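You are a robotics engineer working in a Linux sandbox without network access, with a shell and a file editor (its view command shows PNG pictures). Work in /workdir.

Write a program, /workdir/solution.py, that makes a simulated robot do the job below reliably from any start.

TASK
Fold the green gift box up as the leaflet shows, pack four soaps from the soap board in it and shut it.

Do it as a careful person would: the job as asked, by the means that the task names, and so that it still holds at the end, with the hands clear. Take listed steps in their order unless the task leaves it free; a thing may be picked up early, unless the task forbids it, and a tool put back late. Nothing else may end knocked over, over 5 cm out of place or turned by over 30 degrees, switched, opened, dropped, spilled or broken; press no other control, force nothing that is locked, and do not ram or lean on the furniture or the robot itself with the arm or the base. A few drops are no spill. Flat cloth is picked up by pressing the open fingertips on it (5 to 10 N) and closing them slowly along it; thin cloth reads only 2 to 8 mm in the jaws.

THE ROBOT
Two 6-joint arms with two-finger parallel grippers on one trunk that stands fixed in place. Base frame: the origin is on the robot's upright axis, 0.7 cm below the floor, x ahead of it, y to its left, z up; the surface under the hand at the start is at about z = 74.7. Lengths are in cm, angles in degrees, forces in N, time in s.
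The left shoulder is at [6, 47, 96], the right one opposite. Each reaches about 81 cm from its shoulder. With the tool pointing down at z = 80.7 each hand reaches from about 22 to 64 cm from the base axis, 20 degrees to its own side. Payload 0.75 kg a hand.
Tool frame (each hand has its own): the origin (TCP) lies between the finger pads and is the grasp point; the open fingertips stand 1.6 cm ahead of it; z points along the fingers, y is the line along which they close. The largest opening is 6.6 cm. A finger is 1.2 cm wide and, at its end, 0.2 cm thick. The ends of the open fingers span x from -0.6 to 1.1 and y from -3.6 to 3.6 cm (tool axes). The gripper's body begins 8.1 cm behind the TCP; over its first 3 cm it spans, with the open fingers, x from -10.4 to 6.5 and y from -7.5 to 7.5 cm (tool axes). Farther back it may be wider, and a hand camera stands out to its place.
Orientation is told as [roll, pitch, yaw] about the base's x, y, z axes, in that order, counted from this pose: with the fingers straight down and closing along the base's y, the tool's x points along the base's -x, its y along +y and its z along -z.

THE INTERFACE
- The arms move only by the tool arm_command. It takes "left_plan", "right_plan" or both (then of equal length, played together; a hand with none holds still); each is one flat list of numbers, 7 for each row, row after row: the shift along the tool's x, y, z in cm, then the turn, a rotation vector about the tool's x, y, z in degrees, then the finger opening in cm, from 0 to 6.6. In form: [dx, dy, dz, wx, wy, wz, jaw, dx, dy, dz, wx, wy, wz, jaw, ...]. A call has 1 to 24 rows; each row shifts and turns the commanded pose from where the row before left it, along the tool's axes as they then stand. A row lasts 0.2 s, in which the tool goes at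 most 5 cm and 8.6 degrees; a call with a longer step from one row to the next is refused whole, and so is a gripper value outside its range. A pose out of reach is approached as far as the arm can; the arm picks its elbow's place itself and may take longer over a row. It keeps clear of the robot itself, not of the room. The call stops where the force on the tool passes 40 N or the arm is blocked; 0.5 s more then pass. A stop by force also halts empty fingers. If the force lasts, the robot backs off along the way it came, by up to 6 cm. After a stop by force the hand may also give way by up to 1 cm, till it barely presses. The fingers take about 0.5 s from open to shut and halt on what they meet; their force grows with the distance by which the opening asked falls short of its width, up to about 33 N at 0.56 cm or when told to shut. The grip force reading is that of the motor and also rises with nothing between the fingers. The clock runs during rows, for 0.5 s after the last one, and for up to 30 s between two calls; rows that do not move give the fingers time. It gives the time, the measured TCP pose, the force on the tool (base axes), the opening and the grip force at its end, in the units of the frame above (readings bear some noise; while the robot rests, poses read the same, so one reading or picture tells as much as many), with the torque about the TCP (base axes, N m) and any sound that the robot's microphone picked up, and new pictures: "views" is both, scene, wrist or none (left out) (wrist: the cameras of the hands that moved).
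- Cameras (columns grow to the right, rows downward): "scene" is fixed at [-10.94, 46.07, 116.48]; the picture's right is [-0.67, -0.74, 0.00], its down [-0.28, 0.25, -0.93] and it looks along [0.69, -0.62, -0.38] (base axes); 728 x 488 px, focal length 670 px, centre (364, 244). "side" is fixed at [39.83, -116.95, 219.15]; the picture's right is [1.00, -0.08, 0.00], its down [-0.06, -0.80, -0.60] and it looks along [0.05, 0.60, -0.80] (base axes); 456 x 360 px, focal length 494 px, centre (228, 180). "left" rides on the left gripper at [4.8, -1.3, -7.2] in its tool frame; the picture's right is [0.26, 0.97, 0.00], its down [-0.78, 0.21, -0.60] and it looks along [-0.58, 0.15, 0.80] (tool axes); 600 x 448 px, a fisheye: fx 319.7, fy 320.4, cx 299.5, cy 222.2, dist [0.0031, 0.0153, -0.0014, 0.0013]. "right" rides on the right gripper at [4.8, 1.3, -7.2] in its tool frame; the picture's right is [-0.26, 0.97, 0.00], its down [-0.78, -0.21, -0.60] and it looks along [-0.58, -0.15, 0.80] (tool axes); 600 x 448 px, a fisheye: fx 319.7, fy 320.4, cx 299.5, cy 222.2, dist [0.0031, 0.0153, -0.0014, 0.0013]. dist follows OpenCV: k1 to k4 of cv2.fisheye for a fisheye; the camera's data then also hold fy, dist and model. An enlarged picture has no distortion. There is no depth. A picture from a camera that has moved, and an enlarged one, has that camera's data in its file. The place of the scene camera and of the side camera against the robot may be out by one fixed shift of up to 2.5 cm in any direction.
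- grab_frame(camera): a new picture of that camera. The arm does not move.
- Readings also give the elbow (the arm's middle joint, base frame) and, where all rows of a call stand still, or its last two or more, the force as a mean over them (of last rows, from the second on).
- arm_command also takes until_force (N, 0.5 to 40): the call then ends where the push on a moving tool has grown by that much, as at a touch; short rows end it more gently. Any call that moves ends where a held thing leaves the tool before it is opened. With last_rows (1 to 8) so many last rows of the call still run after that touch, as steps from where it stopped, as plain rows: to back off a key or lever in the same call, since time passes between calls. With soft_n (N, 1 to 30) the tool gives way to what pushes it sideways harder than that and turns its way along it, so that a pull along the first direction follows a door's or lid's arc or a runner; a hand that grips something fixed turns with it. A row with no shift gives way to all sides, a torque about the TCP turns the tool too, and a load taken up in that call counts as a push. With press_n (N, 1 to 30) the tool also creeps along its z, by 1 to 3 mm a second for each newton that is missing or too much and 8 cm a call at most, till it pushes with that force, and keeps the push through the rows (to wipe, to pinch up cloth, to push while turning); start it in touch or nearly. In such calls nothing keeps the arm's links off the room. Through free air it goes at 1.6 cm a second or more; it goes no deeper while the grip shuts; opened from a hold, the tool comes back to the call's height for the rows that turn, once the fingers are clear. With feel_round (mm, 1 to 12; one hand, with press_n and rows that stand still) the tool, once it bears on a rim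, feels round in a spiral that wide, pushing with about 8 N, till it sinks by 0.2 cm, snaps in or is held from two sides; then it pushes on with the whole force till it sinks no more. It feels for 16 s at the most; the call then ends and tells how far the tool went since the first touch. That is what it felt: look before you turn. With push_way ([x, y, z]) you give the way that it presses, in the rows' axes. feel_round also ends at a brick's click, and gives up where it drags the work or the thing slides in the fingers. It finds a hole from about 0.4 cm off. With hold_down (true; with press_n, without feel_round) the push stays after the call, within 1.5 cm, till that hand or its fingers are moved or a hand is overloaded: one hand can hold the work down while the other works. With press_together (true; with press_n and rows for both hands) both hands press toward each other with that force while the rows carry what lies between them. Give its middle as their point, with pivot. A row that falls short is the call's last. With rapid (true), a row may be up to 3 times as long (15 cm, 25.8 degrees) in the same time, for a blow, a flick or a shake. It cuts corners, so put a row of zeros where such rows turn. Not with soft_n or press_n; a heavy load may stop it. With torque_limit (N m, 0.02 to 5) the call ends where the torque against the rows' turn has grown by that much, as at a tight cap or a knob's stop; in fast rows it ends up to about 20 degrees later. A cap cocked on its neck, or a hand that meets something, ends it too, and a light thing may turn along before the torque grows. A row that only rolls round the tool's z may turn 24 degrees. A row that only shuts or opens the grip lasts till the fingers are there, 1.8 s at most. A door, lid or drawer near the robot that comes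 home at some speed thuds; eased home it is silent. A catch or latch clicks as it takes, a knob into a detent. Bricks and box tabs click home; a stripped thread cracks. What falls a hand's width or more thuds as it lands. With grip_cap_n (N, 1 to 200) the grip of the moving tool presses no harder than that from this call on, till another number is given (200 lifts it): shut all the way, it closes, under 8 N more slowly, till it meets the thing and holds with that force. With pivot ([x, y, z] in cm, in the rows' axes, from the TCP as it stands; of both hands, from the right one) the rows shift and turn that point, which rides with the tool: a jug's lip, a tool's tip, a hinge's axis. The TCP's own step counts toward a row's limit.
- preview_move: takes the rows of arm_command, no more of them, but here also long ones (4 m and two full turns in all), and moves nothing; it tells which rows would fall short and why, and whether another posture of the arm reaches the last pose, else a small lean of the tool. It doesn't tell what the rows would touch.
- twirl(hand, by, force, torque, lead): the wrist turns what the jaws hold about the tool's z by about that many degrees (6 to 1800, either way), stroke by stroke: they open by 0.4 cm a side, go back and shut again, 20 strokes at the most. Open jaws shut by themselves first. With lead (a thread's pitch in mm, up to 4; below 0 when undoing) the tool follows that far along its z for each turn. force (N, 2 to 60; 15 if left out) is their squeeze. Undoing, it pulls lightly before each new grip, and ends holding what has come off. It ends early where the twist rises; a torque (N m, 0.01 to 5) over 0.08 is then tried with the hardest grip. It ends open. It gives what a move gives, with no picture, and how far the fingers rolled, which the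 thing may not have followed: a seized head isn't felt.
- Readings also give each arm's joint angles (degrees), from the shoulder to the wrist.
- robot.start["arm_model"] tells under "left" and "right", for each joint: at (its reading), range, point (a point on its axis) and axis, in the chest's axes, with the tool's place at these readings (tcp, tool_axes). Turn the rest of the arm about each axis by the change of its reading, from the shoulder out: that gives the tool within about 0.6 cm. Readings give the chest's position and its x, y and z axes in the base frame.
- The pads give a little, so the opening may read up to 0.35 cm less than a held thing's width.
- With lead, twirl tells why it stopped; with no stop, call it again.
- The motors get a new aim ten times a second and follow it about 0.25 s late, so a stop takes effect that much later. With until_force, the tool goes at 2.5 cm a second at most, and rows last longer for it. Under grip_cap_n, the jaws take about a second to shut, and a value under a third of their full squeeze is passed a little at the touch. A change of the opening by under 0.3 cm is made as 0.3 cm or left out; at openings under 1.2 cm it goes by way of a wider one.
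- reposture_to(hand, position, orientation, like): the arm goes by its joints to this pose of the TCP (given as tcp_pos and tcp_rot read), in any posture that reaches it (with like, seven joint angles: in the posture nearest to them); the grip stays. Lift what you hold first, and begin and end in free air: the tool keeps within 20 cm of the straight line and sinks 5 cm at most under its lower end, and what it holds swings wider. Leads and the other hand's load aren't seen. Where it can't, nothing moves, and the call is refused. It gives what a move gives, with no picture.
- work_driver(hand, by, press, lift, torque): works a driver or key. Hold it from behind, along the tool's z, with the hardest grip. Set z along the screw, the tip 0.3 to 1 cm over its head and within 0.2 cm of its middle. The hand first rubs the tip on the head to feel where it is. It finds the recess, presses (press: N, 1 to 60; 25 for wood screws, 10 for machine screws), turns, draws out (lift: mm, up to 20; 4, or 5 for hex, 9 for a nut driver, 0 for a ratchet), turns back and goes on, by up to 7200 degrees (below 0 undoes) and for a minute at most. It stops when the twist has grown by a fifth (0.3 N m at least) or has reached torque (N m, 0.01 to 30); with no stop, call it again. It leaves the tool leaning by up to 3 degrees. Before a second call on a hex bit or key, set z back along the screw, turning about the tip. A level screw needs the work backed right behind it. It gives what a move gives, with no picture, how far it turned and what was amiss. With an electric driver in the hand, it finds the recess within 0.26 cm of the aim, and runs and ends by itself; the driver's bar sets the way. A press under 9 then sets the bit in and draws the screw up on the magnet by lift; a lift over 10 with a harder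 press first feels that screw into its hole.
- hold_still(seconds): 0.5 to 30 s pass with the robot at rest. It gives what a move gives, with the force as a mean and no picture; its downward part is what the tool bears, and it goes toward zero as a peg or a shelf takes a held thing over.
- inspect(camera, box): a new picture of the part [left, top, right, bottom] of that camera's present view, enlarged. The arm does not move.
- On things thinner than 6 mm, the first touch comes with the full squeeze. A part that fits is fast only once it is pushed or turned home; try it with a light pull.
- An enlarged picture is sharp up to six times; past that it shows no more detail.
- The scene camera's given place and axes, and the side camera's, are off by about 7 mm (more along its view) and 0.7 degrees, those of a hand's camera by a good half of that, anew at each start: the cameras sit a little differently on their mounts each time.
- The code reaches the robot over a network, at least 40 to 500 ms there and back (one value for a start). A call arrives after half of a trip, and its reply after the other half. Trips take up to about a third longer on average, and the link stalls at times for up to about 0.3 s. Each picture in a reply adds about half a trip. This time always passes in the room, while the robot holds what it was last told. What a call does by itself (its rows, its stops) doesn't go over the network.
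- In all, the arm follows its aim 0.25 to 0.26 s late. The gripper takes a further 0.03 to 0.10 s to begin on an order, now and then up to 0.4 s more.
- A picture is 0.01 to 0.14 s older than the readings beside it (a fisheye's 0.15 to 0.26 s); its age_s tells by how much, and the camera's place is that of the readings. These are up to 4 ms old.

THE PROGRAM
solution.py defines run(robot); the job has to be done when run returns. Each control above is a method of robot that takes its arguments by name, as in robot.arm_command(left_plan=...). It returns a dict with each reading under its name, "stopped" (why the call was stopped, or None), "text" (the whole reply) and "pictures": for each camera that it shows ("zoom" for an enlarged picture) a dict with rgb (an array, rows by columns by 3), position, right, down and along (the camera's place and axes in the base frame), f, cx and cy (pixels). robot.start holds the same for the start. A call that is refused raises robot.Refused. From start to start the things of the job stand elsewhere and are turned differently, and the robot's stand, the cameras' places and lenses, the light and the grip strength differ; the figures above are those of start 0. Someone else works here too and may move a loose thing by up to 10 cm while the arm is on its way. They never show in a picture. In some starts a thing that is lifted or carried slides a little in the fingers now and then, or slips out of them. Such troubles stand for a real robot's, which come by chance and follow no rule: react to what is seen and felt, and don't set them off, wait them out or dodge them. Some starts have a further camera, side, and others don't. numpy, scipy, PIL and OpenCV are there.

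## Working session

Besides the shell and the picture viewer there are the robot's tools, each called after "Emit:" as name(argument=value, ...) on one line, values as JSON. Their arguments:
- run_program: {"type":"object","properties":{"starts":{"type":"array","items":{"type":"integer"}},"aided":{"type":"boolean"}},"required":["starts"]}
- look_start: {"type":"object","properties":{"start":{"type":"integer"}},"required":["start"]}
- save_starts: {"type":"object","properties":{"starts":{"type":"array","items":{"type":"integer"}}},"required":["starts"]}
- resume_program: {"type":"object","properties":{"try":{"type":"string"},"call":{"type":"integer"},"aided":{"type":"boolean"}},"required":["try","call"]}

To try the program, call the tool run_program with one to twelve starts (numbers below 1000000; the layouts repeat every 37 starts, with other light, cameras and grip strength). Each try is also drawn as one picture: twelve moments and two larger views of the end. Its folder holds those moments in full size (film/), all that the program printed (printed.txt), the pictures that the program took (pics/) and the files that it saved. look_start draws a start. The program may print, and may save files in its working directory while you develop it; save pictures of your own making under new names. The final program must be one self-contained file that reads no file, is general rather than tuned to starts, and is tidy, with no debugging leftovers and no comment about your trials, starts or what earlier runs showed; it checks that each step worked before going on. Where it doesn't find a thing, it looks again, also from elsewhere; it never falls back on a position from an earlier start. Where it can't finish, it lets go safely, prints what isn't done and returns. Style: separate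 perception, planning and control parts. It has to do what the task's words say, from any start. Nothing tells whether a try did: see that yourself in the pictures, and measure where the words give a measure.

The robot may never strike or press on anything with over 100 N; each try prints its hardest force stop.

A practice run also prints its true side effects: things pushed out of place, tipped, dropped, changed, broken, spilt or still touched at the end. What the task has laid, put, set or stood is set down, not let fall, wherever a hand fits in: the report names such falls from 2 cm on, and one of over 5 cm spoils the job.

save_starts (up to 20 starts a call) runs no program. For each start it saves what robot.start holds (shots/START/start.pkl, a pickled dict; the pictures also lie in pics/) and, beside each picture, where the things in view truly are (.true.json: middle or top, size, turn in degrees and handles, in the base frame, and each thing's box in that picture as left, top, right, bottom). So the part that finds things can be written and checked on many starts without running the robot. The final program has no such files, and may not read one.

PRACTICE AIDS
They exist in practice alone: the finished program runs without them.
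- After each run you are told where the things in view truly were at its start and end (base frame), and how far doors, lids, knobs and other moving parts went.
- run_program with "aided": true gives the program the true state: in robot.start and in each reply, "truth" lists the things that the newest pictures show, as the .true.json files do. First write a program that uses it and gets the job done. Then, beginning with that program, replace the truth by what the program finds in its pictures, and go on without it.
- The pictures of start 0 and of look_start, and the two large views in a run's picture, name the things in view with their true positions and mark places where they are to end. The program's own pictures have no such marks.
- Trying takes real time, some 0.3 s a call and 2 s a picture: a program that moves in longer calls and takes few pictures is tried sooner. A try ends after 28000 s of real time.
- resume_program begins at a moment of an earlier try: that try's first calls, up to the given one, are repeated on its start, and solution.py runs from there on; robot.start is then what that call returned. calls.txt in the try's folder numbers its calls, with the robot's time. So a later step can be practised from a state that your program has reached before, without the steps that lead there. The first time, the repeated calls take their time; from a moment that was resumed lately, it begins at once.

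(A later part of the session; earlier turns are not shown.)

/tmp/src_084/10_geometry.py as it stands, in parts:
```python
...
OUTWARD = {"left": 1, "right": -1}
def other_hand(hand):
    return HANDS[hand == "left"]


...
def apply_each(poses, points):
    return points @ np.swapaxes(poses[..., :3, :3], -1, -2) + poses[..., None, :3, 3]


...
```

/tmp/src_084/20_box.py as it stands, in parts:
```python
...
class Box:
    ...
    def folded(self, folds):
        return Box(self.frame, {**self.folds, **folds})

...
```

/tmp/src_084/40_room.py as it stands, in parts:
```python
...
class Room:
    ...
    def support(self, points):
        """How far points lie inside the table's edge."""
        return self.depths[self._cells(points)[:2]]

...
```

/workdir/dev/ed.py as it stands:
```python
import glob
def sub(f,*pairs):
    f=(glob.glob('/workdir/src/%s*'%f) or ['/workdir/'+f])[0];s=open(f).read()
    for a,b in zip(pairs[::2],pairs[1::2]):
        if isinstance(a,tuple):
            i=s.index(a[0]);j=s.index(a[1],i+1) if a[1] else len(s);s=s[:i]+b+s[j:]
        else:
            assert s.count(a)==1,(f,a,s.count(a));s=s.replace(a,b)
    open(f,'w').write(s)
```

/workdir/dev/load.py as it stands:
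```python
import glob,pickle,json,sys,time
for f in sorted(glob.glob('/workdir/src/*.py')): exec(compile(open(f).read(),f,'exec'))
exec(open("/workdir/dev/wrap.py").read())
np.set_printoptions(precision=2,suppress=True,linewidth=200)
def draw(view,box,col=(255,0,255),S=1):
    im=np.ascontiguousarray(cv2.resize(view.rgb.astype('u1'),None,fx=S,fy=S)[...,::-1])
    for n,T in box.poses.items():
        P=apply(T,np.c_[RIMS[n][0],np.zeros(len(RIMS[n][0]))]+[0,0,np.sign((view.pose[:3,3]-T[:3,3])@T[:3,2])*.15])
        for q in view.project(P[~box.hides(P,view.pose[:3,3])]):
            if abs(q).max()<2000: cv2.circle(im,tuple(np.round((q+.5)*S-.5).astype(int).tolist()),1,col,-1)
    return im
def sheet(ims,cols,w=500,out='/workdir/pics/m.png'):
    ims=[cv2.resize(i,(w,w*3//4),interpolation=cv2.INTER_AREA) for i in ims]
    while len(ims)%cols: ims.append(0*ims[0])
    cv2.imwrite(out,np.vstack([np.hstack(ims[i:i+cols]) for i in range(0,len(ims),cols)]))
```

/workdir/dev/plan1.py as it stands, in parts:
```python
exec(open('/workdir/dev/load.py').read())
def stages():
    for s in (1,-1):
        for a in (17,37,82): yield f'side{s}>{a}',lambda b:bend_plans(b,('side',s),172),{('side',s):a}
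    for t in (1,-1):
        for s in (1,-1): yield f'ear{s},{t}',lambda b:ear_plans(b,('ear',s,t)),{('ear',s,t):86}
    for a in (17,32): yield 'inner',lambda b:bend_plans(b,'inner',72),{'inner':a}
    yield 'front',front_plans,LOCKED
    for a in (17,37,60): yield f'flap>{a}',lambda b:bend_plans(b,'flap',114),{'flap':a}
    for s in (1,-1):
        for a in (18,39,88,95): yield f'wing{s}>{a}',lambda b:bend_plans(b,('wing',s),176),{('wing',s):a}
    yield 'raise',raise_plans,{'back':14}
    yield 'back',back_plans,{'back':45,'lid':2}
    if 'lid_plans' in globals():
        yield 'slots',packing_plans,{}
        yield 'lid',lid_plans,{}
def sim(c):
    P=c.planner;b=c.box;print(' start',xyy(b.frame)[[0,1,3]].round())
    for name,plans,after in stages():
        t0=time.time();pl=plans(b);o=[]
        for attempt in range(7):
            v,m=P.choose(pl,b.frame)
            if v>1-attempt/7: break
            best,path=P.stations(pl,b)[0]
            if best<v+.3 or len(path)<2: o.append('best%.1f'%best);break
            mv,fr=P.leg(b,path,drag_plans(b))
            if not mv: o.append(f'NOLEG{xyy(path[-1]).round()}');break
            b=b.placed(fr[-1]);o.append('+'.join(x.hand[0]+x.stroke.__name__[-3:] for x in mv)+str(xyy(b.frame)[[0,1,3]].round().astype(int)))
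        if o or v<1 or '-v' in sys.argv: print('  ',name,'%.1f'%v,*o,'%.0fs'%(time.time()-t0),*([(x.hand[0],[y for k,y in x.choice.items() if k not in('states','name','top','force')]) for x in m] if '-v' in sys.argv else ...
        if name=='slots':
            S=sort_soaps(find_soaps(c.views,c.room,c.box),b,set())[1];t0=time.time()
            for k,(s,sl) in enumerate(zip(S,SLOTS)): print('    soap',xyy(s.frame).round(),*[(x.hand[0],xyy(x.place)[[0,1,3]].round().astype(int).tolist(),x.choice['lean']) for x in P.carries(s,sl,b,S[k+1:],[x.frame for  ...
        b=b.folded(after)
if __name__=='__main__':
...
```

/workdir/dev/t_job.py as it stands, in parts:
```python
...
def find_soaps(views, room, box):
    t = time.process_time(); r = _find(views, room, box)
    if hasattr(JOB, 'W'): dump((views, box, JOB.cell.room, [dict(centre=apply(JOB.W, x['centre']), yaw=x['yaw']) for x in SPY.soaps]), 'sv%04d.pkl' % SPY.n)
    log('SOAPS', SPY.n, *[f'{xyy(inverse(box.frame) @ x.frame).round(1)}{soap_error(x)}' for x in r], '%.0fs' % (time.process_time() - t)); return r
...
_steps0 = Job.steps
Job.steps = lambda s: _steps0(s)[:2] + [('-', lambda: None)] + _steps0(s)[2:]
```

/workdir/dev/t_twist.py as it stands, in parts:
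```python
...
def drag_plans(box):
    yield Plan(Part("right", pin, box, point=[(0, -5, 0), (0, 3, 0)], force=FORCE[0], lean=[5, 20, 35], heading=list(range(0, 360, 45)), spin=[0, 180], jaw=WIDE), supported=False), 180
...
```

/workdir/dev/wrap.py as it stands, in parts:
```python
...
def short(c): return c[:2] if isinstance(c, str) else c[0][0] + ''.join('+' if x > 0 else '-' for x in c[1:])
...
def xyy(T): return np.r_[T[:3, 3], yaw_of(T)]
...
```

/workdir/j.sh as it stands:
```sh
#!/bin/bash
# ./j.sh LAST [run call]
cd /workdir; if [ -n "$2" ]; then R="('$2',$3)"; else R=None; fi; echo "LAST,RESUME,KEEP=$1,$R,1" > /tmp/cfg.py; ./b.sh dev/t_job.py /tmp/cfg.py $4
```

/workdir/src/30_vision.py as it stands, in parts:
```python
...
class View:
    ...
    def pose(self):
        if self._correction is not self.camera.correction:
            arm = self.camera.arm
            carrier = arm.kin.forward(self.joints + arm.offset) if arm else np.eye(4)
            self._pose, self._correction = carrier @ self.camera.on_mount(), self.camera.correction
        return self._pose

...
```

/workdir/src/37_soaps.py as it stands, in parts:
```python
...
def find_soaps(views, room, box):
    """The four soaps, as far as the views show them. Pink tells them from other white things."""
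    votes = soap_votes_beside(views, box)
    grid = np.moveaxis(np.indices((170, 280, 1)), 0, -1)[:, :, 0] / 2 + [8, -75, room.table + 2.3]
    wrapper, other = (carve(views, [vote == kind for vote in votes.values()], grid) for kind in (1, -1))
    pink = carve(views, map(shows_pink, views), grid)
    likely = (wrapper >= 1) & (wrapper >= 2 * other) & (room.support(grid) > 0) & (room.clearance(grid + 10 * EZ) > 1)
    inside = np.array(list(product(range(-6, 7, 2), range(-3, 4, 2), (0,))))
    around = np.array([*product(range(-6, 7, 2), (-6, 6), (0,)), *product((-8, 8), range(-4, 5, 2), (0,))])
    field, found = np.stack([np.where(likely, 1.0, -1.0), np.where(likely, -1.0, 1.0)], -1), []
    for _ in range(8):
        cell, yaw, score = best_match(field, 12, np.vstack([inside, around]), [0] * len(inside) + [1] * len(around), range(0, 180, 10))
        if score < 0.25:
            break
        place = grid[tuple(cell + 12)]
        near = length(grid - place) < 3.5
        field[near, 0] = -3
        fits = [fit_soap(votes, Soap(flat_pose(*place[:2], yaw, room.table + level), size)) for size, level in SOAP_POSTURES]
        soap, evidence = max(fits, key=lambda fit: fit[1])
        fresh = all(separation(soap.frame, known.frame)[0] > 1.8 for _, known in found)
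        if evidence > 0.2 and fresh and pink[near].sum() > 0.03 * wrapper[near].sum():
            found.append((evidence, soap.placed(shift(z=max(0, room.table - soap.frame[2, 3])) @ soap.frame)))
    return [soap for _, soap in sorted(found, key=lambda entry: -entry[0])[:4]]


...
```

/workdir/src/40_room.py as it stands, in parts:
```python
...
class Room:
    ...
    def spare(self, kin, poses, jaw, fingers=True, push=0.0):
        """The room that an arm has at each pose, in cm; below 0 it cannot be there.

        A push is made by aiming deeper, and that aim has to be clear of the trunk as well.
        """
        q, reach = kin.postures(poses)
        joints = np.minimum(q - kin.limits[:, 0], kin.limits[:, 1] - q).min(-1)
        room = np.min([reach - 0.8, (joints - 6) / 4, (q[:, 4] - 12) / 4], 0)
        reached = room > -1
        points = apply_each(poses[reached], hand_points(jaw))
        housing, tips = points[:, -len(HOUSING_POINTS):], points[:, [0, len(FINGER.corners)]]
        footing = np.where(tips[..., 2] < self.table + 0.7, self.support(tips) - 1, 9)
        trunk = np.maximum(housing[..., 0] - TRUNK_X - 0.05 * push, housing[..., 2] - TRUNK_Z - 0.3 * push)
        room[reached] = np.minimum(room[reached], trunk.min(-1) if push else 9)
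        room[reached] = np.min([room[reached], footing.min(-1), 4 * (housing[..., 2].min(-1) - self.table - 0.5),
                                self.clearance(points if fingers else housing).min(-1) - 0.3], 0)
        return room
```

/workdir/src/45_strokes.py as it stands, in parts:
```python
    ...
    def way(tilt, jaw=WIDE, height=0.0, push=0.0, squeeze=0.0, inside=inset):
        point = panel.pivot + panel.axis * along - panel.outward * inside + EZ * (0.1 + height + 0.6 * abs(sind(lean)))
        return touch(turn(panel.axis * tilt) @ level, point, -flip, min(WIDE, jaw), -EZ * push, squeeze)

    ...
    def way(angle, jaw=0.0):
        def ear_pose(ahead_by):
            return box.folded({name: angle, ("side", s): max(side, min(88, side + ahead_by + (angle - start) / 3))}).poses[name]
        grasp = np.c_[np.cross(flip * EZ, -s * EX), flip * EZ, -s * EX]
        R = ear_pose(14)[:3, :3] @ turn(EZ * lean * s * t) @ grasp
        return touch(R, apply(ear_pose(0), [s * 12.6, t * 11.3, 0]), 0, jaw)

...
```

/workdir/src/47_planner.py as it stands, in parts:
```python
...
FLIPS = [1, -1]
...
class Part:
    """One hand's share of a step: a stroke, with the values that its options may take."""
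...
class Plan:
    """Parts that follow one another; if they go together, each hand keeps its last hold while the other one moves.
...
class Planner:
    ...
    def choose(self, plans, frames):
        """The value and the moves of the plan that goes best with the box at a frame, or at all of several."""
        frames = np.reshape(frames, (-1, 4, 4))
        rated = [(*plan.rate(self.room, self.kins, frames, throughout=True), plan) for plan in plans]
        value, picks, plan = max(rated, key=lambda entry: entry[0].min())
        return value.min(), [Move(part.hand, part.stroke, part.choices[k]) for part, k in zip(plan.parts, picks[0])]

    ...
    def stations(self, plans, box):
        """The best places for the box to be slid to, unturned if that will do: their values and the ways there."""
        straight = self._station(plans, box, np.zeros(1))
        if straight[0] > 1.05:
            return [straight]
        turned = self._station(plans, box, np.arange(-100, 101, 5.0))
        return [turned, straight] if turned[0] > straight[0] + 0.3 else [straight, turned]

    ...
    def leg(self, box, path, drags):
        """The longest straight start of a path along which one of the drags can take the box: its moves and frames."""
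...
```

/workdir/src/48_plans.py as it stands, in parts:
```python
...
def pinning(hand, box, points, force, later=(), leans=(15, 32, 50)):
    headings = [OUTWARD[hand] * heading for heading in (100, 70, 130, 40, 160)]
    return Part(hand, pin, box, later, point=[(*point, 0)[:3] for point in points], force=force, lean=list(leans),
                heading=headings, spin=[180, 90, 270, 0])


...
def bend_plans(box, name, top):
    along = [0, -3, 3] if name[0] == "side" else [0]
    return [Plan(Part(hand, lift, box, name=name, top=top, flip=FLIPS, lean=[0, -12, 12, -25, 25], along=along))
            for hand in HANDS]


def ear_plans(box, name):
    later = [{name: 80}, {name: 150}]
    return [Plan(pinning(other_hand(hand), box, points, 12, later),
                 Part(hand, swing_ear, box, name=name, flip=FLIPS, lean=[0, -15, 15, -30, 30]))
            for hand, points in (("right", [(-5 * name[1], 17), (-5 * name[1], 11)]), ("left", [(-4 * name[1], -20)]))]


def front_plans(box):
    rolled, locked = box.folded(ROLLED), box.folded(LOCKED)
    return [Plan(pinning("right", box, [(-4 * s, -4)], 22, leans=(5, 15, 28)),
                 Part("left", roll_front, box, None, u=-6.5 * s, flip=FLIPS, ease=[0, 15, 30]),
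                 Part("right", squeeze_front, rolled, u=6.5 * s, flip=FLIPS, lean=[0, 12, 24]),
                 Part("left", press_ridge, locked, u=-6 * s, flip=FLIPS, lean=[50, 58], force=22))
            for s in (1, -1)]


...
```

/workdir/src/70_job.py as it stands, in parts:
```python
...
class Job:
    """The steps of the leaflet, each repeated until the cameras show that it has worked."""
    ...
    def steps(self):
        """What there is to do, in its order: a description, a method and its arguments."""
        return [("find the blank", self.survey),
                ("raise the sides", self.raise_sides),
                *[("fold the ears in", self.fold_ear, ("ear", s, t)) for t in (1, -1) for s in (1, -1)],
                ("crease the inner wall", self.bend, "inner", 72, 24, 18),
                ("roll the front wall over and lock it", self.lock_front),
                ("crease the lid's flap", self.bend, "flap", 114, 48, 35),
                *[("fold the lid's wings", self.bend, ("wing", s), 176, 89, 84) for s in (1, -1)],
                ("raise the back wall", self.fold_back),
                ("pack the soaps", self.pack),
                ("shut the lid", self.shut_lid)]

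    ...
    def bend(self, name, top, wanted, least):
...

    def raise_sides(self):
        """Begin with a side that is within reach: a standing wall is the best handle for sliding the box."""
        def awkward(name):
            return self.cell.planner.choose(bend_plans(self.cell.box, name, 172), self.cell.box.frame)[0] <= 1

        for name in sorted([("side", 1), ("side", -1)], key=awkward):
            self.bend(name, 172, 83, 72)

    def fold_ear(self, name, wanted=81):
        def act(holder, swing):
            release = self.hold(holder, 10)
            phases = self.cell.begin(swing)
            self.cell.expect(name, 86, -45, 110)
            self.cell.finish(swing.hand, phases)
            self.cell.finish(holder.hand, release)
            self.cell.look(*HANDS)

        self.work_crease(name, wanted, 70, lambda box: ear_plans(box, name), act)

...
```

View /workdir/pics/m.png

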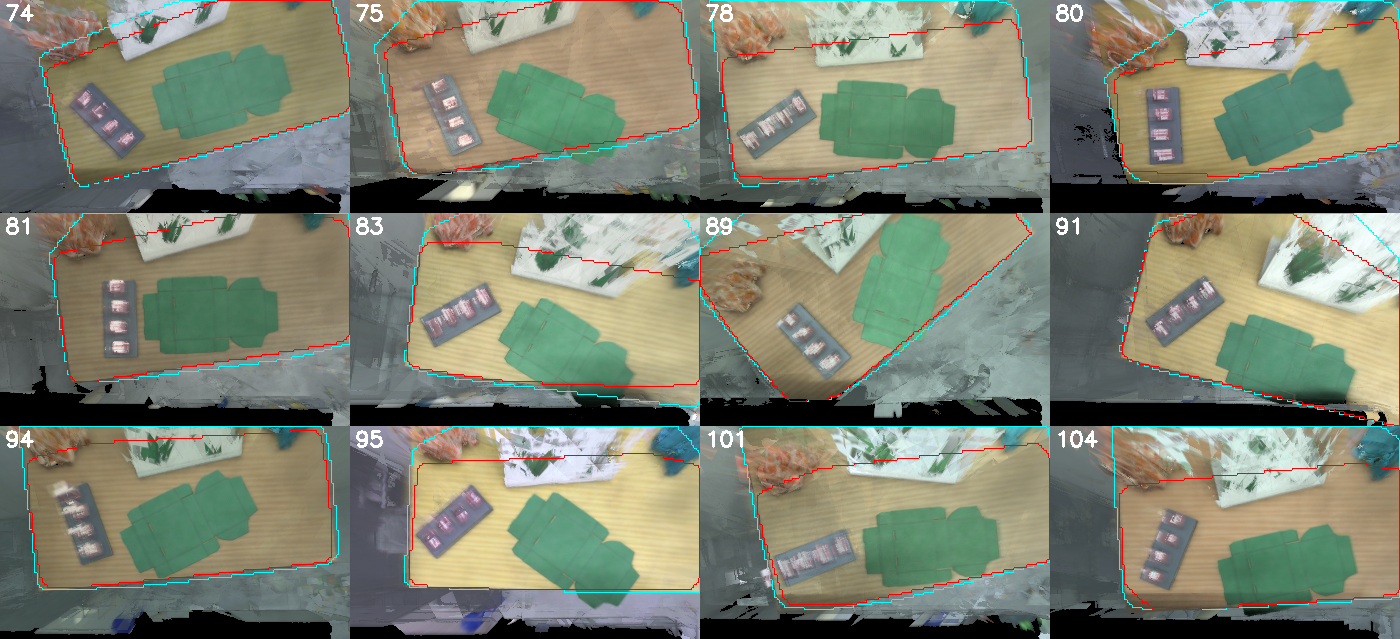

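```bash
cd /workdir && python3 - <<'E'
import sys; sys.path.insert(0,'dev')
from ed import sub
sub('40','self.support(tips) - 1, 9)','self.support(tips) - (1 if jaw else 2.5), 9)')
sub('37','(room.support(grid) > 0)','(room.support(grid) > -4)')
sub('dev/plan1.py','''def stages():
    for s in (1,-1):
        for a in (17,37,82)''','''def stages(c):
    for s in sorted((1,-1),key=lambda s:c.planner.choose(bend_plans(c.box,('side',s),172),c.box.frame)[0]<=1):
        for a in (17,37,82)''','in stages():','in stages(c):',
('            best,path=P.stations','            b=b.placed'),'''            S=[x for x in P.stations(pl,b) if x[0]>v+.3 and len(x[1])>1]
            if not S: o.append('best');break
            for best,path in S:
                mv,fr=P.leg(b,path,drag_plans(b))
                if mv: break
            if not mv: o.append(f'NOLEG{xyy(path[-1]).round()}');break
''')
E
(timeout 570 python3 dev/plan1.py 89 15 > /tmp/o1 &  timeout 570 python3 dev/plan1.py 83 104 91 > /tmp/o2; wait); cat /tmp/o1 /tmp/o2 | grep -v soap | cut -c1-130
```

```text
89 start [ 56. -19.  72.]
   side1>17 -0.0 rpin[ 55 -23  72] rpin[ 61 -33  72] NOLEG[ 64. -37.  73.  97.] 22s
   side1>37 0.4 rpin[ 52 -23  72] NOLEG[ 56. -27.  73.  87.] 16s
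   side1>82 0.5 NOLEG[ 56. -27.  73.  87.] 6s
   side-1>17 0.8 rall[ 52 -23  62] rpin[ 58 -19  62] 27s
   side-1>37 1.2 lpin+rpin[ 55 -19  52] lpin+rpin[ 49 -17  -3] rpin[ 50 -17  -3] 24s
   side-1>82 1.4 lpin+rpin[ 47 -17 -23] rall[ 47 -15 -23] 11s
   ear1,1 1.0 lall[ 40  -9 -68] 15s
   ear-1,1 1.2 lall[ 44  -9 -53] 12s
   ear1,-1 1.3 lall[ 43  -7 -53] 7s
   inner 1.8 rall[ 50 -21  -8] rall[ 52 -23  37] 11s
   front 0.7 rall[ 47 -15  22] best 23s
   flap>17 1.7 lall[ 47 -11  22] 1s
   wing1>18 1.8 lall[ 49  -7 -13] 1s
   wing-1>18 1.8 rall[ 61  -7 -53] 2s
   raise 1.3 rall[ 50  -1 -53] 3s
   back 1.0 lall[52 -3  2] lall[50 -3  2] 7s
   slots 0.9 rall[ 53 -17   2] 14s
   lid 0.8 rall[ 49 -11   2] best 11s
15 start [ 56. -19.  72.]
   side-1>37 1.0 NOLEG[ 50. -19.  74. -23.] 10s
   side-1>82 0.9 rpin[ 55 -21  72] 8s
   side1>17 0.9 rall[ 53 -23  82] 6s
   side1>37 1.3 rall[ 53 -23  87] 5s
   ear1,1 0.2 rall[ 52 -21  57] best 21s
   ear1,-1 1.5 rall[ 49 -15  -8] 14s
   ear-1,-1 1.1 lall[ 49 -17  12] 13s
   inner 1.3 rall[ 56 -27  12] 3s
   front 0.8 rall[ 53 -11  27] best 25s
   wing1>18 1.8 lall[ 53  -9 -18] 1s
   wing-1>18 1.8 rall[ 59  -3 -48] 2s
   raise 1.4 rall[ 52   1 -48] 4s
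   back 1.1 lall[52 -3 -3] lall[52 -1  7] 7s
   slots 1.2 lall[ 50 -15   7] 1s
   lid 0.8 lall[ 49 -13   7] best 10s
83 start [ 37. -21. -31.]
   ear-1,1 1.4 lall[ 40 -17   4] 12s
   front 0.7 rall[ 38 -17   4] best 15s
   wing-1>18 1.8 lall[ 43 -13   4] 1s
   raise 1.6 lall[35 -5  4] 3s
   slots 1.8 lall[ 37 -15   4] 1s
   lid 0.8 best 6s
104 start [ 32. -28.  12.]
   side-1>17 1.8 rall[ 44 -28  12] 3s
   ear1,1 1.4 rall[ 38 -24  12] 8s
   ear-1,1 1.4 rall[ 41 -18  12] 7s
   front 0.5 best 8s
   raise 1.5 rall[33 -6 12] 3s
   slots 1.8 lall[ 33 -14  12] 1s
   lid 0.6 best 5s
91 start [ 31. -28. -19.]
   side-1>17 1.8 rall[ 43 -28 -19] 4s
   ear1,1 1.1 rall[ 40 -26 -19] 7s
   ear-1,1 0.8 rall[ 39 -26 -14] rall[ 37 -22 -14] 15s
   ear-1,-1 1.5 rall[ 36 -18   6] 9s
   front 0.7 rall[ 34 -20   1] best 8s
   wing-1>18 1.7 rall[ 42 -16   1] 1s
   raise 1.4 lall[34 -8  1] 3s
   slots 1.8 lall[ 33 -16   1] 1s
   lid 0.8 best 4s
```

```bash
cd /workdir && python3 - <<'E'
import sys; sys.path.insert(0,'dev')
from ed import sub
sub('40','self.support(tips) - (1 if jaw else 2.5), 9)','self.support(tips) + 1, 9)')
sub('47','''                value[alive] = np.minimum(value[alive], spare)
''','''                value[alive] = np.min([value[alive], spare, room.bearing(frames[alive], key)], 0)
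''')
sub('40','''    def spare(self''','''    def bearing(self, frames, way):
        """How safely the table takes a waypoint's push, at each frame; a push on overhanging card would tip it off."""
        force, torque = way.wrench.reshape(2, 3)
        if force[2] >= 0:
            return np.full(len(frames), 9.0)
        spot = way.pose[:3, 3] + np.cross(force, torque) / (force @ force)
        return self.support(apply_each(frames, spot[None]))[:, 0] - 2.5

    def spare(self''')
E
(timeout 570 python3 dev/plan1.py 89 15 > /tmp/o1 &  timeout 570 python3 dev/plan1.py 74 75 95 94 > /tmp/o2; wait); cat /tmp/o1 /tmp/o2 | grep -v soap | cut -c1-130
```

```text
89 start [ 56. -19.  72.]
   side-1>82 0.8 rpin[ 55 -21  72] NOLEG[ 53. -23.  73.  87.] 13s
   side1>17 1.2 rall[ 56 -27  87] 6s
   ear1,1 -1.8 best 12s
   ear-1,1 1.5 rall[ 53 -13  57] 13s
   ear1,-1 1.4 rall[ 50 -15  -3] lall[ 49 -17  -3] 18s
   ear-1,-1 1.1 rall[ 50 -17  27] 13s
   front 0.7 rall[ 52 -11  27] best 26s
   wing1>18 1.7 lall[ 50  -7 -13] 2s
   wing1>95 1.8 lall[ 52  -5 -13] 1s
   wing-1>18 1.1 rall[ 61  -7 -13] 1s
   wing-1>88 1.7 rall[ 59  -5 -43] rall[ 61  -3 -43] 3s
   raise 1.3 rall[ 52   1 -43] 3s
   back 1.0 lall[ 52  -1 -38] lall[52 -3  2] lall[50 -3  2] 12s
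   slots 0.9 rall[ 53 -17   2] 15s
   lid 0.8 rall[ 49 -11   2] best 12s
15 start [ 56. -19.  72.]
   side-1>82 0.8 rpin[ 55 -21  72] NOLEG[ 53. -23.  74.  87.] 18s
   side1>17 0.9 rall[ 53 -23  82] 6s
   side1>37 1.3 rall[ 53 -23  87] 5s
   ear1,1 -1.4 best 10s
   ear-1,1 1.2 rall[ 52 -21  77] rall[ 49 -17  77] 15s
   ear1,-1 1.1 rall[ 50 -17  -3] 13s
   ear-1,-1 1.5 rall[ 47 -17  32] 12s
   inner 1.7 rall[ 50 -21  32] 3s
   front 0.8 rall[ 53 -11  27] best 24s
   wing1>18 1.8 lall[ 53  -7 -18] 1s
   wing-1>18 1.8 rall[ 59  -1 -48] 2s
   raise 1.4 rall[ 52   1 -48] 3s
   back 1.1 lall[52 -3 -3] lall[52 -1  7] 8s
   slots 1.2 lall[ 50 -15   7] 1s
   lid 0.8 lall[ 49 -13   7] best 10s
74 start [ 52. -22.  15.]
   side-1>82 1.8 rpin[ 46 -30  15] 4s
   side1>17 1.6 rall[ 40 -28  15] 4s
   ear-1,1 1.4 rall[ 41 -18  15] 7s
   inner 1.8 rall[ 41 -22  15] 3s
   front 0.8 rall[ 43 -16  15] best 47s
   raise 1.4 rall[37 -6 15] 3s
   slots 1.7 rall[ 40 -16  15] 1s
   lid 0.7 best 9s
75 start [ 46. -16. -21.]
   ear1,1 1.1 rall[ 40 -24 -21] 7s
   ear-1,1 1.3 rall[ 43 -10 -21] 7s
   inner 1.8 rall[ 43 -34 -21] 4s
   front 0.8 rall[ 43 -14  14] best 63s
   wing1>18 1.6 rall[ 40 -26  14] 1s
   wing-1>18 1.8 rall[ 45 -24  14] 1s
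   raise 1.6 rall[39 -2 14] 3s
   slots 1.8 lall[ 42 -14  14] 1s
   lid 0.8 best 9s
95 start [ 44. -24. -36.]
   ear1,1 1.3 rall[ 39 -12 -36] lall[ 35 -12 -36] 13s
   ear-1,1 1.5 lall[ 39 -10 -36] 10s
   ear-1,-1 1.4 lall[ 39 -14  -6] 17s
   inner 1.8 rall[ 38 -24  -6] 3s
   front 0.5 best 19s
   wing-1>18 1.8 rall[ 47 -12  -6] 1s
   raise 1.6 lall[39 -2 -6] 3s
   slots 1.8 lall[ 35 -16  -6] 1s
   lid 0.8 best 8s
94 start [48. -9. 26.]
   side1>17 1.6 rpin[ 44 -39  26] 4s
   side-1>17 1.8 rall[ 50 -39  26] 4s
   ear1,1 1.3 rall[ 41 -23   6] 24s
   front 0.8 rall[42 -9  6] best 42s
   wing-1>18 1.8 lall[47 -9  6] 1s
   wing-1>95 1.6 lall[ 44 -13   6] 1s
   raise 1.6 lall[39 -1  6] 3s
   slots 1.6 lall[ 44 -15   6] 1s
```

```bash
cd /workdir && python3 - <<'E'
import sys; sys.path.insert(0,'dev')
from ed import sub
sub('48',('def ear_plans','def front_plans'),'''def ear_plans(box, name):
    """One hand swings the ear; the other pins the card, far enough from the crease to keep the box from turning."""
    _, s, t = name
    spots = {"left": [(-5 * s, 17), (-5 * s, 11), (5 * s, 17)], "right": [(-4 * s, -20), (-5 * s, -11), (4 * s, -20)]}
    return [Plan(pinning(hand, box, spots[hand][:2 if t == OUTWARD[hand] else 3], 12, [{name: 80}, {name: 150}]),
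                 Part(other_hand(hand), swing_ear, box, name=name, flip=FLIPS, lean=[0, -15, 15, -30, 30]))
            for hand in spots]


''')
sub('70',('''    def raise_sides(self''','''    def fold_ear(self'''),'''    def handiest_first(self, names, plans, *more):
        """Creases whose order is free, one by one: first those that can be worked where the box lies."""
        def awkward(name):
            return self.cell.planner.choose(plans(self.cell.box, name, *more), self.cell.box.frame)[0] <= 1

        while names:
            yield names.pop(names.index(min(names, key=awkward)))

    def raise_sides(self):
        for name in self.handiest_first([("side", 1), ("side", -1)], bend_plans, 172):
            self.bend(name, 172, 83, 72)

    def fold_ears(self):
        for name in self.handiest_first([("ear", s, t) for t in (1, -1) for s in (1, -1)], ear_plans):
            self.fold_ear(name)

''','''                *[("fold the ears in", self.fold_ear, ("ear", s, t)) for t in (1, -1) for s in (1, -1)],
''','''                ("fold the ears in", self.fold_ears),
''')
sub('dev/t_job.py',"Job.steps = lambda s: _steps0(s)[:2] + [('-', lambda: None)] + _steps0(s)[2:]","NOP = [('-', lambda: None)]\nJob.steps = lambda s: _steps0(s)[:2] + NOP + _steps0(s)[2:3] + 3 * NOP + _steps0(s)[3:]")
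sub('dev/plan1.py',('def stages(c)','    for a in (17,32)'),'''def stages(c):
    J=Job.__new__(Job);J.cell=c
    for n in J.handiest_first([('side',1),('side',-1)],bend_plans,172):
        for a in (17,37,82): yield f'side{n[1]}>{a}',lambda b:bend_plans(b,n,172),{n:a}
    for n in J.handiest_first([("ear", s, t) for t in (1, -1) for s in (1, -1)], ear_plans): yield short(n),lambda b:ear_plans(b,n),{n:86}
''','b=b.folded(after)','c.box=b=b.folded(after)','P=c.planner;b=c.box;','P=c.planner;b=b0=c.box;','find_soaps(c.views,c.room,c.box)','find_soaps(c.views,c.room,b0)')
E
grep -n OUTWARD src/10*; (timeout 570 python3 dev/plan1.py 89 15 > /tmp/o1 &  timeout 570 python3 dev/plan1.py 75 95 91 > /tmp/o2; wait); cat /tmp/o1 /tmp/o2 | grep -E "start|side| e[+-]|front|rror" | cut -c1-130
```

```text
19:OUTWARD = {"left": 1, "right": -1}
89 start [ 56. -19.  72.]
   side-1>82 0.8 rpin[ 55 -21  72] NOLEG[ 53. -23.  73.  87.] 14s
   side1>17 1.2 rall[ 56 -27  87] 6s
   e++ 0.2 rall[ 41 -11  87] best 27s
   e-+ 1.4 lall[ 46 -19  62] rall[ 47 -19  62] rall[ 49 -17  62] 23s
   e+- 1.0 rall[ 50 -17  -3] 18s
   front 0.7 rall[ 47 -15  22] best 24s
15 start [ 56. -19.  72.]
   side-1>82 0.8 rpin[ 55 -21  72] NOLEG[ 53. -23.  74.  87.] 14s
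   side1>17 0.9 rall[ 53 -23  82] 6s
   side1>37 1.3 rall[ 53 -23  87] 5s
   e++ 0.5 rall[ 41 -11  87] best 25s
   e-+ 1.5 lall[ 47 -19  62] lall[ 49 -17  62] 17s
   e+- 1.4 rall[ 49 -17  -3] 17s
   front 0.8 rall[ 53 -11  27] best 26s
75 start [ 46. -16. -21.]
   e++ 1.1 rall[ 40 -24 -21] 11s
   e-+ 1.3 rall[ 43 -10 -21] 10s
   front 0.8 rall[ 43 -14  14] best 61s
95 start [ 44. -24. -36.]
   e++ 1.3 rall[ 39 -12 -36] lall[ 35 -12 -36] 14s
   e-- 1.4 lall[ 42 -12 -36] 9s
   front 0.8 rall[ 44 -18 -36] rall[ 35 -10 -36] 42s
91 start [ 31. -28. -19.]
   side-1>17 1.8 rall[ 43 -28 -19] 4s
   e++ 1.1 rall[ 40 -26 -19] 8s
   e-+ 0.8 rall[ 39 -26 -14] rall[ 37 -22 -14] 20s
   front 0.7 best 5s
```

```bash
cd /workdir && sed -i 's/\[("ear", s, t) for t in (1, -1) for s in (1, -1)\]/list(product(["ear"], (-1, 1), (-1, 1)))/' src/70_job.py dev/plan1.py && (timeout 570 python3 dev/plan1.py 89 15 > /tmp/o1 &  timeout 570 python3 dev/plan1.py 75 95 91 > /tmp/o2; wait); cat /tmp/o1 /tmp/o2 | grep -E "start|side| e[+-]|front|rror" | cut -c1-130; ./j.sh 15; rm -rf runs/*/pics
```

```text
89 start [ 56. -19.  72.]
   side-1>82 0.8 rpin[ 55 -21  72] NOLEG[ 53. -23.  73.  87.] 16s
   side1>17 1.2 rall[ 56 -27  87] 7s
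   e-- 1.5 rall[ 50 -15  57] 15s
   e+- 1.0 rall[ 50 -17  -3] 21s
   e++ 1.0 rall[ 40  -9 -68] 24s
   front 0.7 rall[ 47 -15  22] best 23s
15 start [ 56. -19.  72.]
   side-1>82 0.8 rpin[ 55 -21  72] NOLEG[ 53. -23.  74.  87.] 16s
   side1>17 0.9 rall[ 53 -23  82] 7s
   side1>37 1.3 rall[ 53 -23  87] 6s
   e-- 1.4 rall[ 50 -17  67] 15s
   e+- 1.1 rall[ 50 -17  -3] 23s
   e++ 1.0 rall[ 40  -9 -68] 23s
   front 0.8 rall[ 53 -11  27] best 23s
75 start [ 46. -16. -21.]
   e-+ 1.3 lall[ 43 -10 -21] 11s
   e++ 1.1 rall[ 40 -24 -21] 9s
   front 0.8 rall[ 43 -12   9] best 53s
95 start [ 44. -24. -36.]
   e-- 1.4 rall[ 42 -12 -36] 10s
   e++ 1.3 lall[ 35 -12 -36] 11s
   front 0.8 rall[ 44 -18 -36] rall[ 35 -10 -36] 44s
91 start [ 31. -28. -19.]
   side-1>17 1.8 rall[ 43 -28 -19] 3s
   e-- 1.1 rall[ 40 -26 -19] 9s
   e-+ 0.8 rall[ 39 -26 -14] rall[ 37 -22 -14] 20s
   front 0.7 best 5s
```

```bash
cd /workdir && ls runs | tail -3 && grep -n 'product(\["ear"\]' solution.py && tail -3 solution.py && python3 -c "import solution" && echo ok
```

```text
095_start91
095_start94
095_start95
2213:        for name in self.handiest_first(list(product(["ear"], (-1, 1), (-1, 1))), ear_plans):
NOP = [('-', lambda: None)]
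Job.steps = lambda s: _steps0(s)[:2] + NOP + _steps0(s)[2:3] + 3 * NOP + _steps0(s)[3:]
LAST,RESUME,KEEP=15,None,1
ok
```

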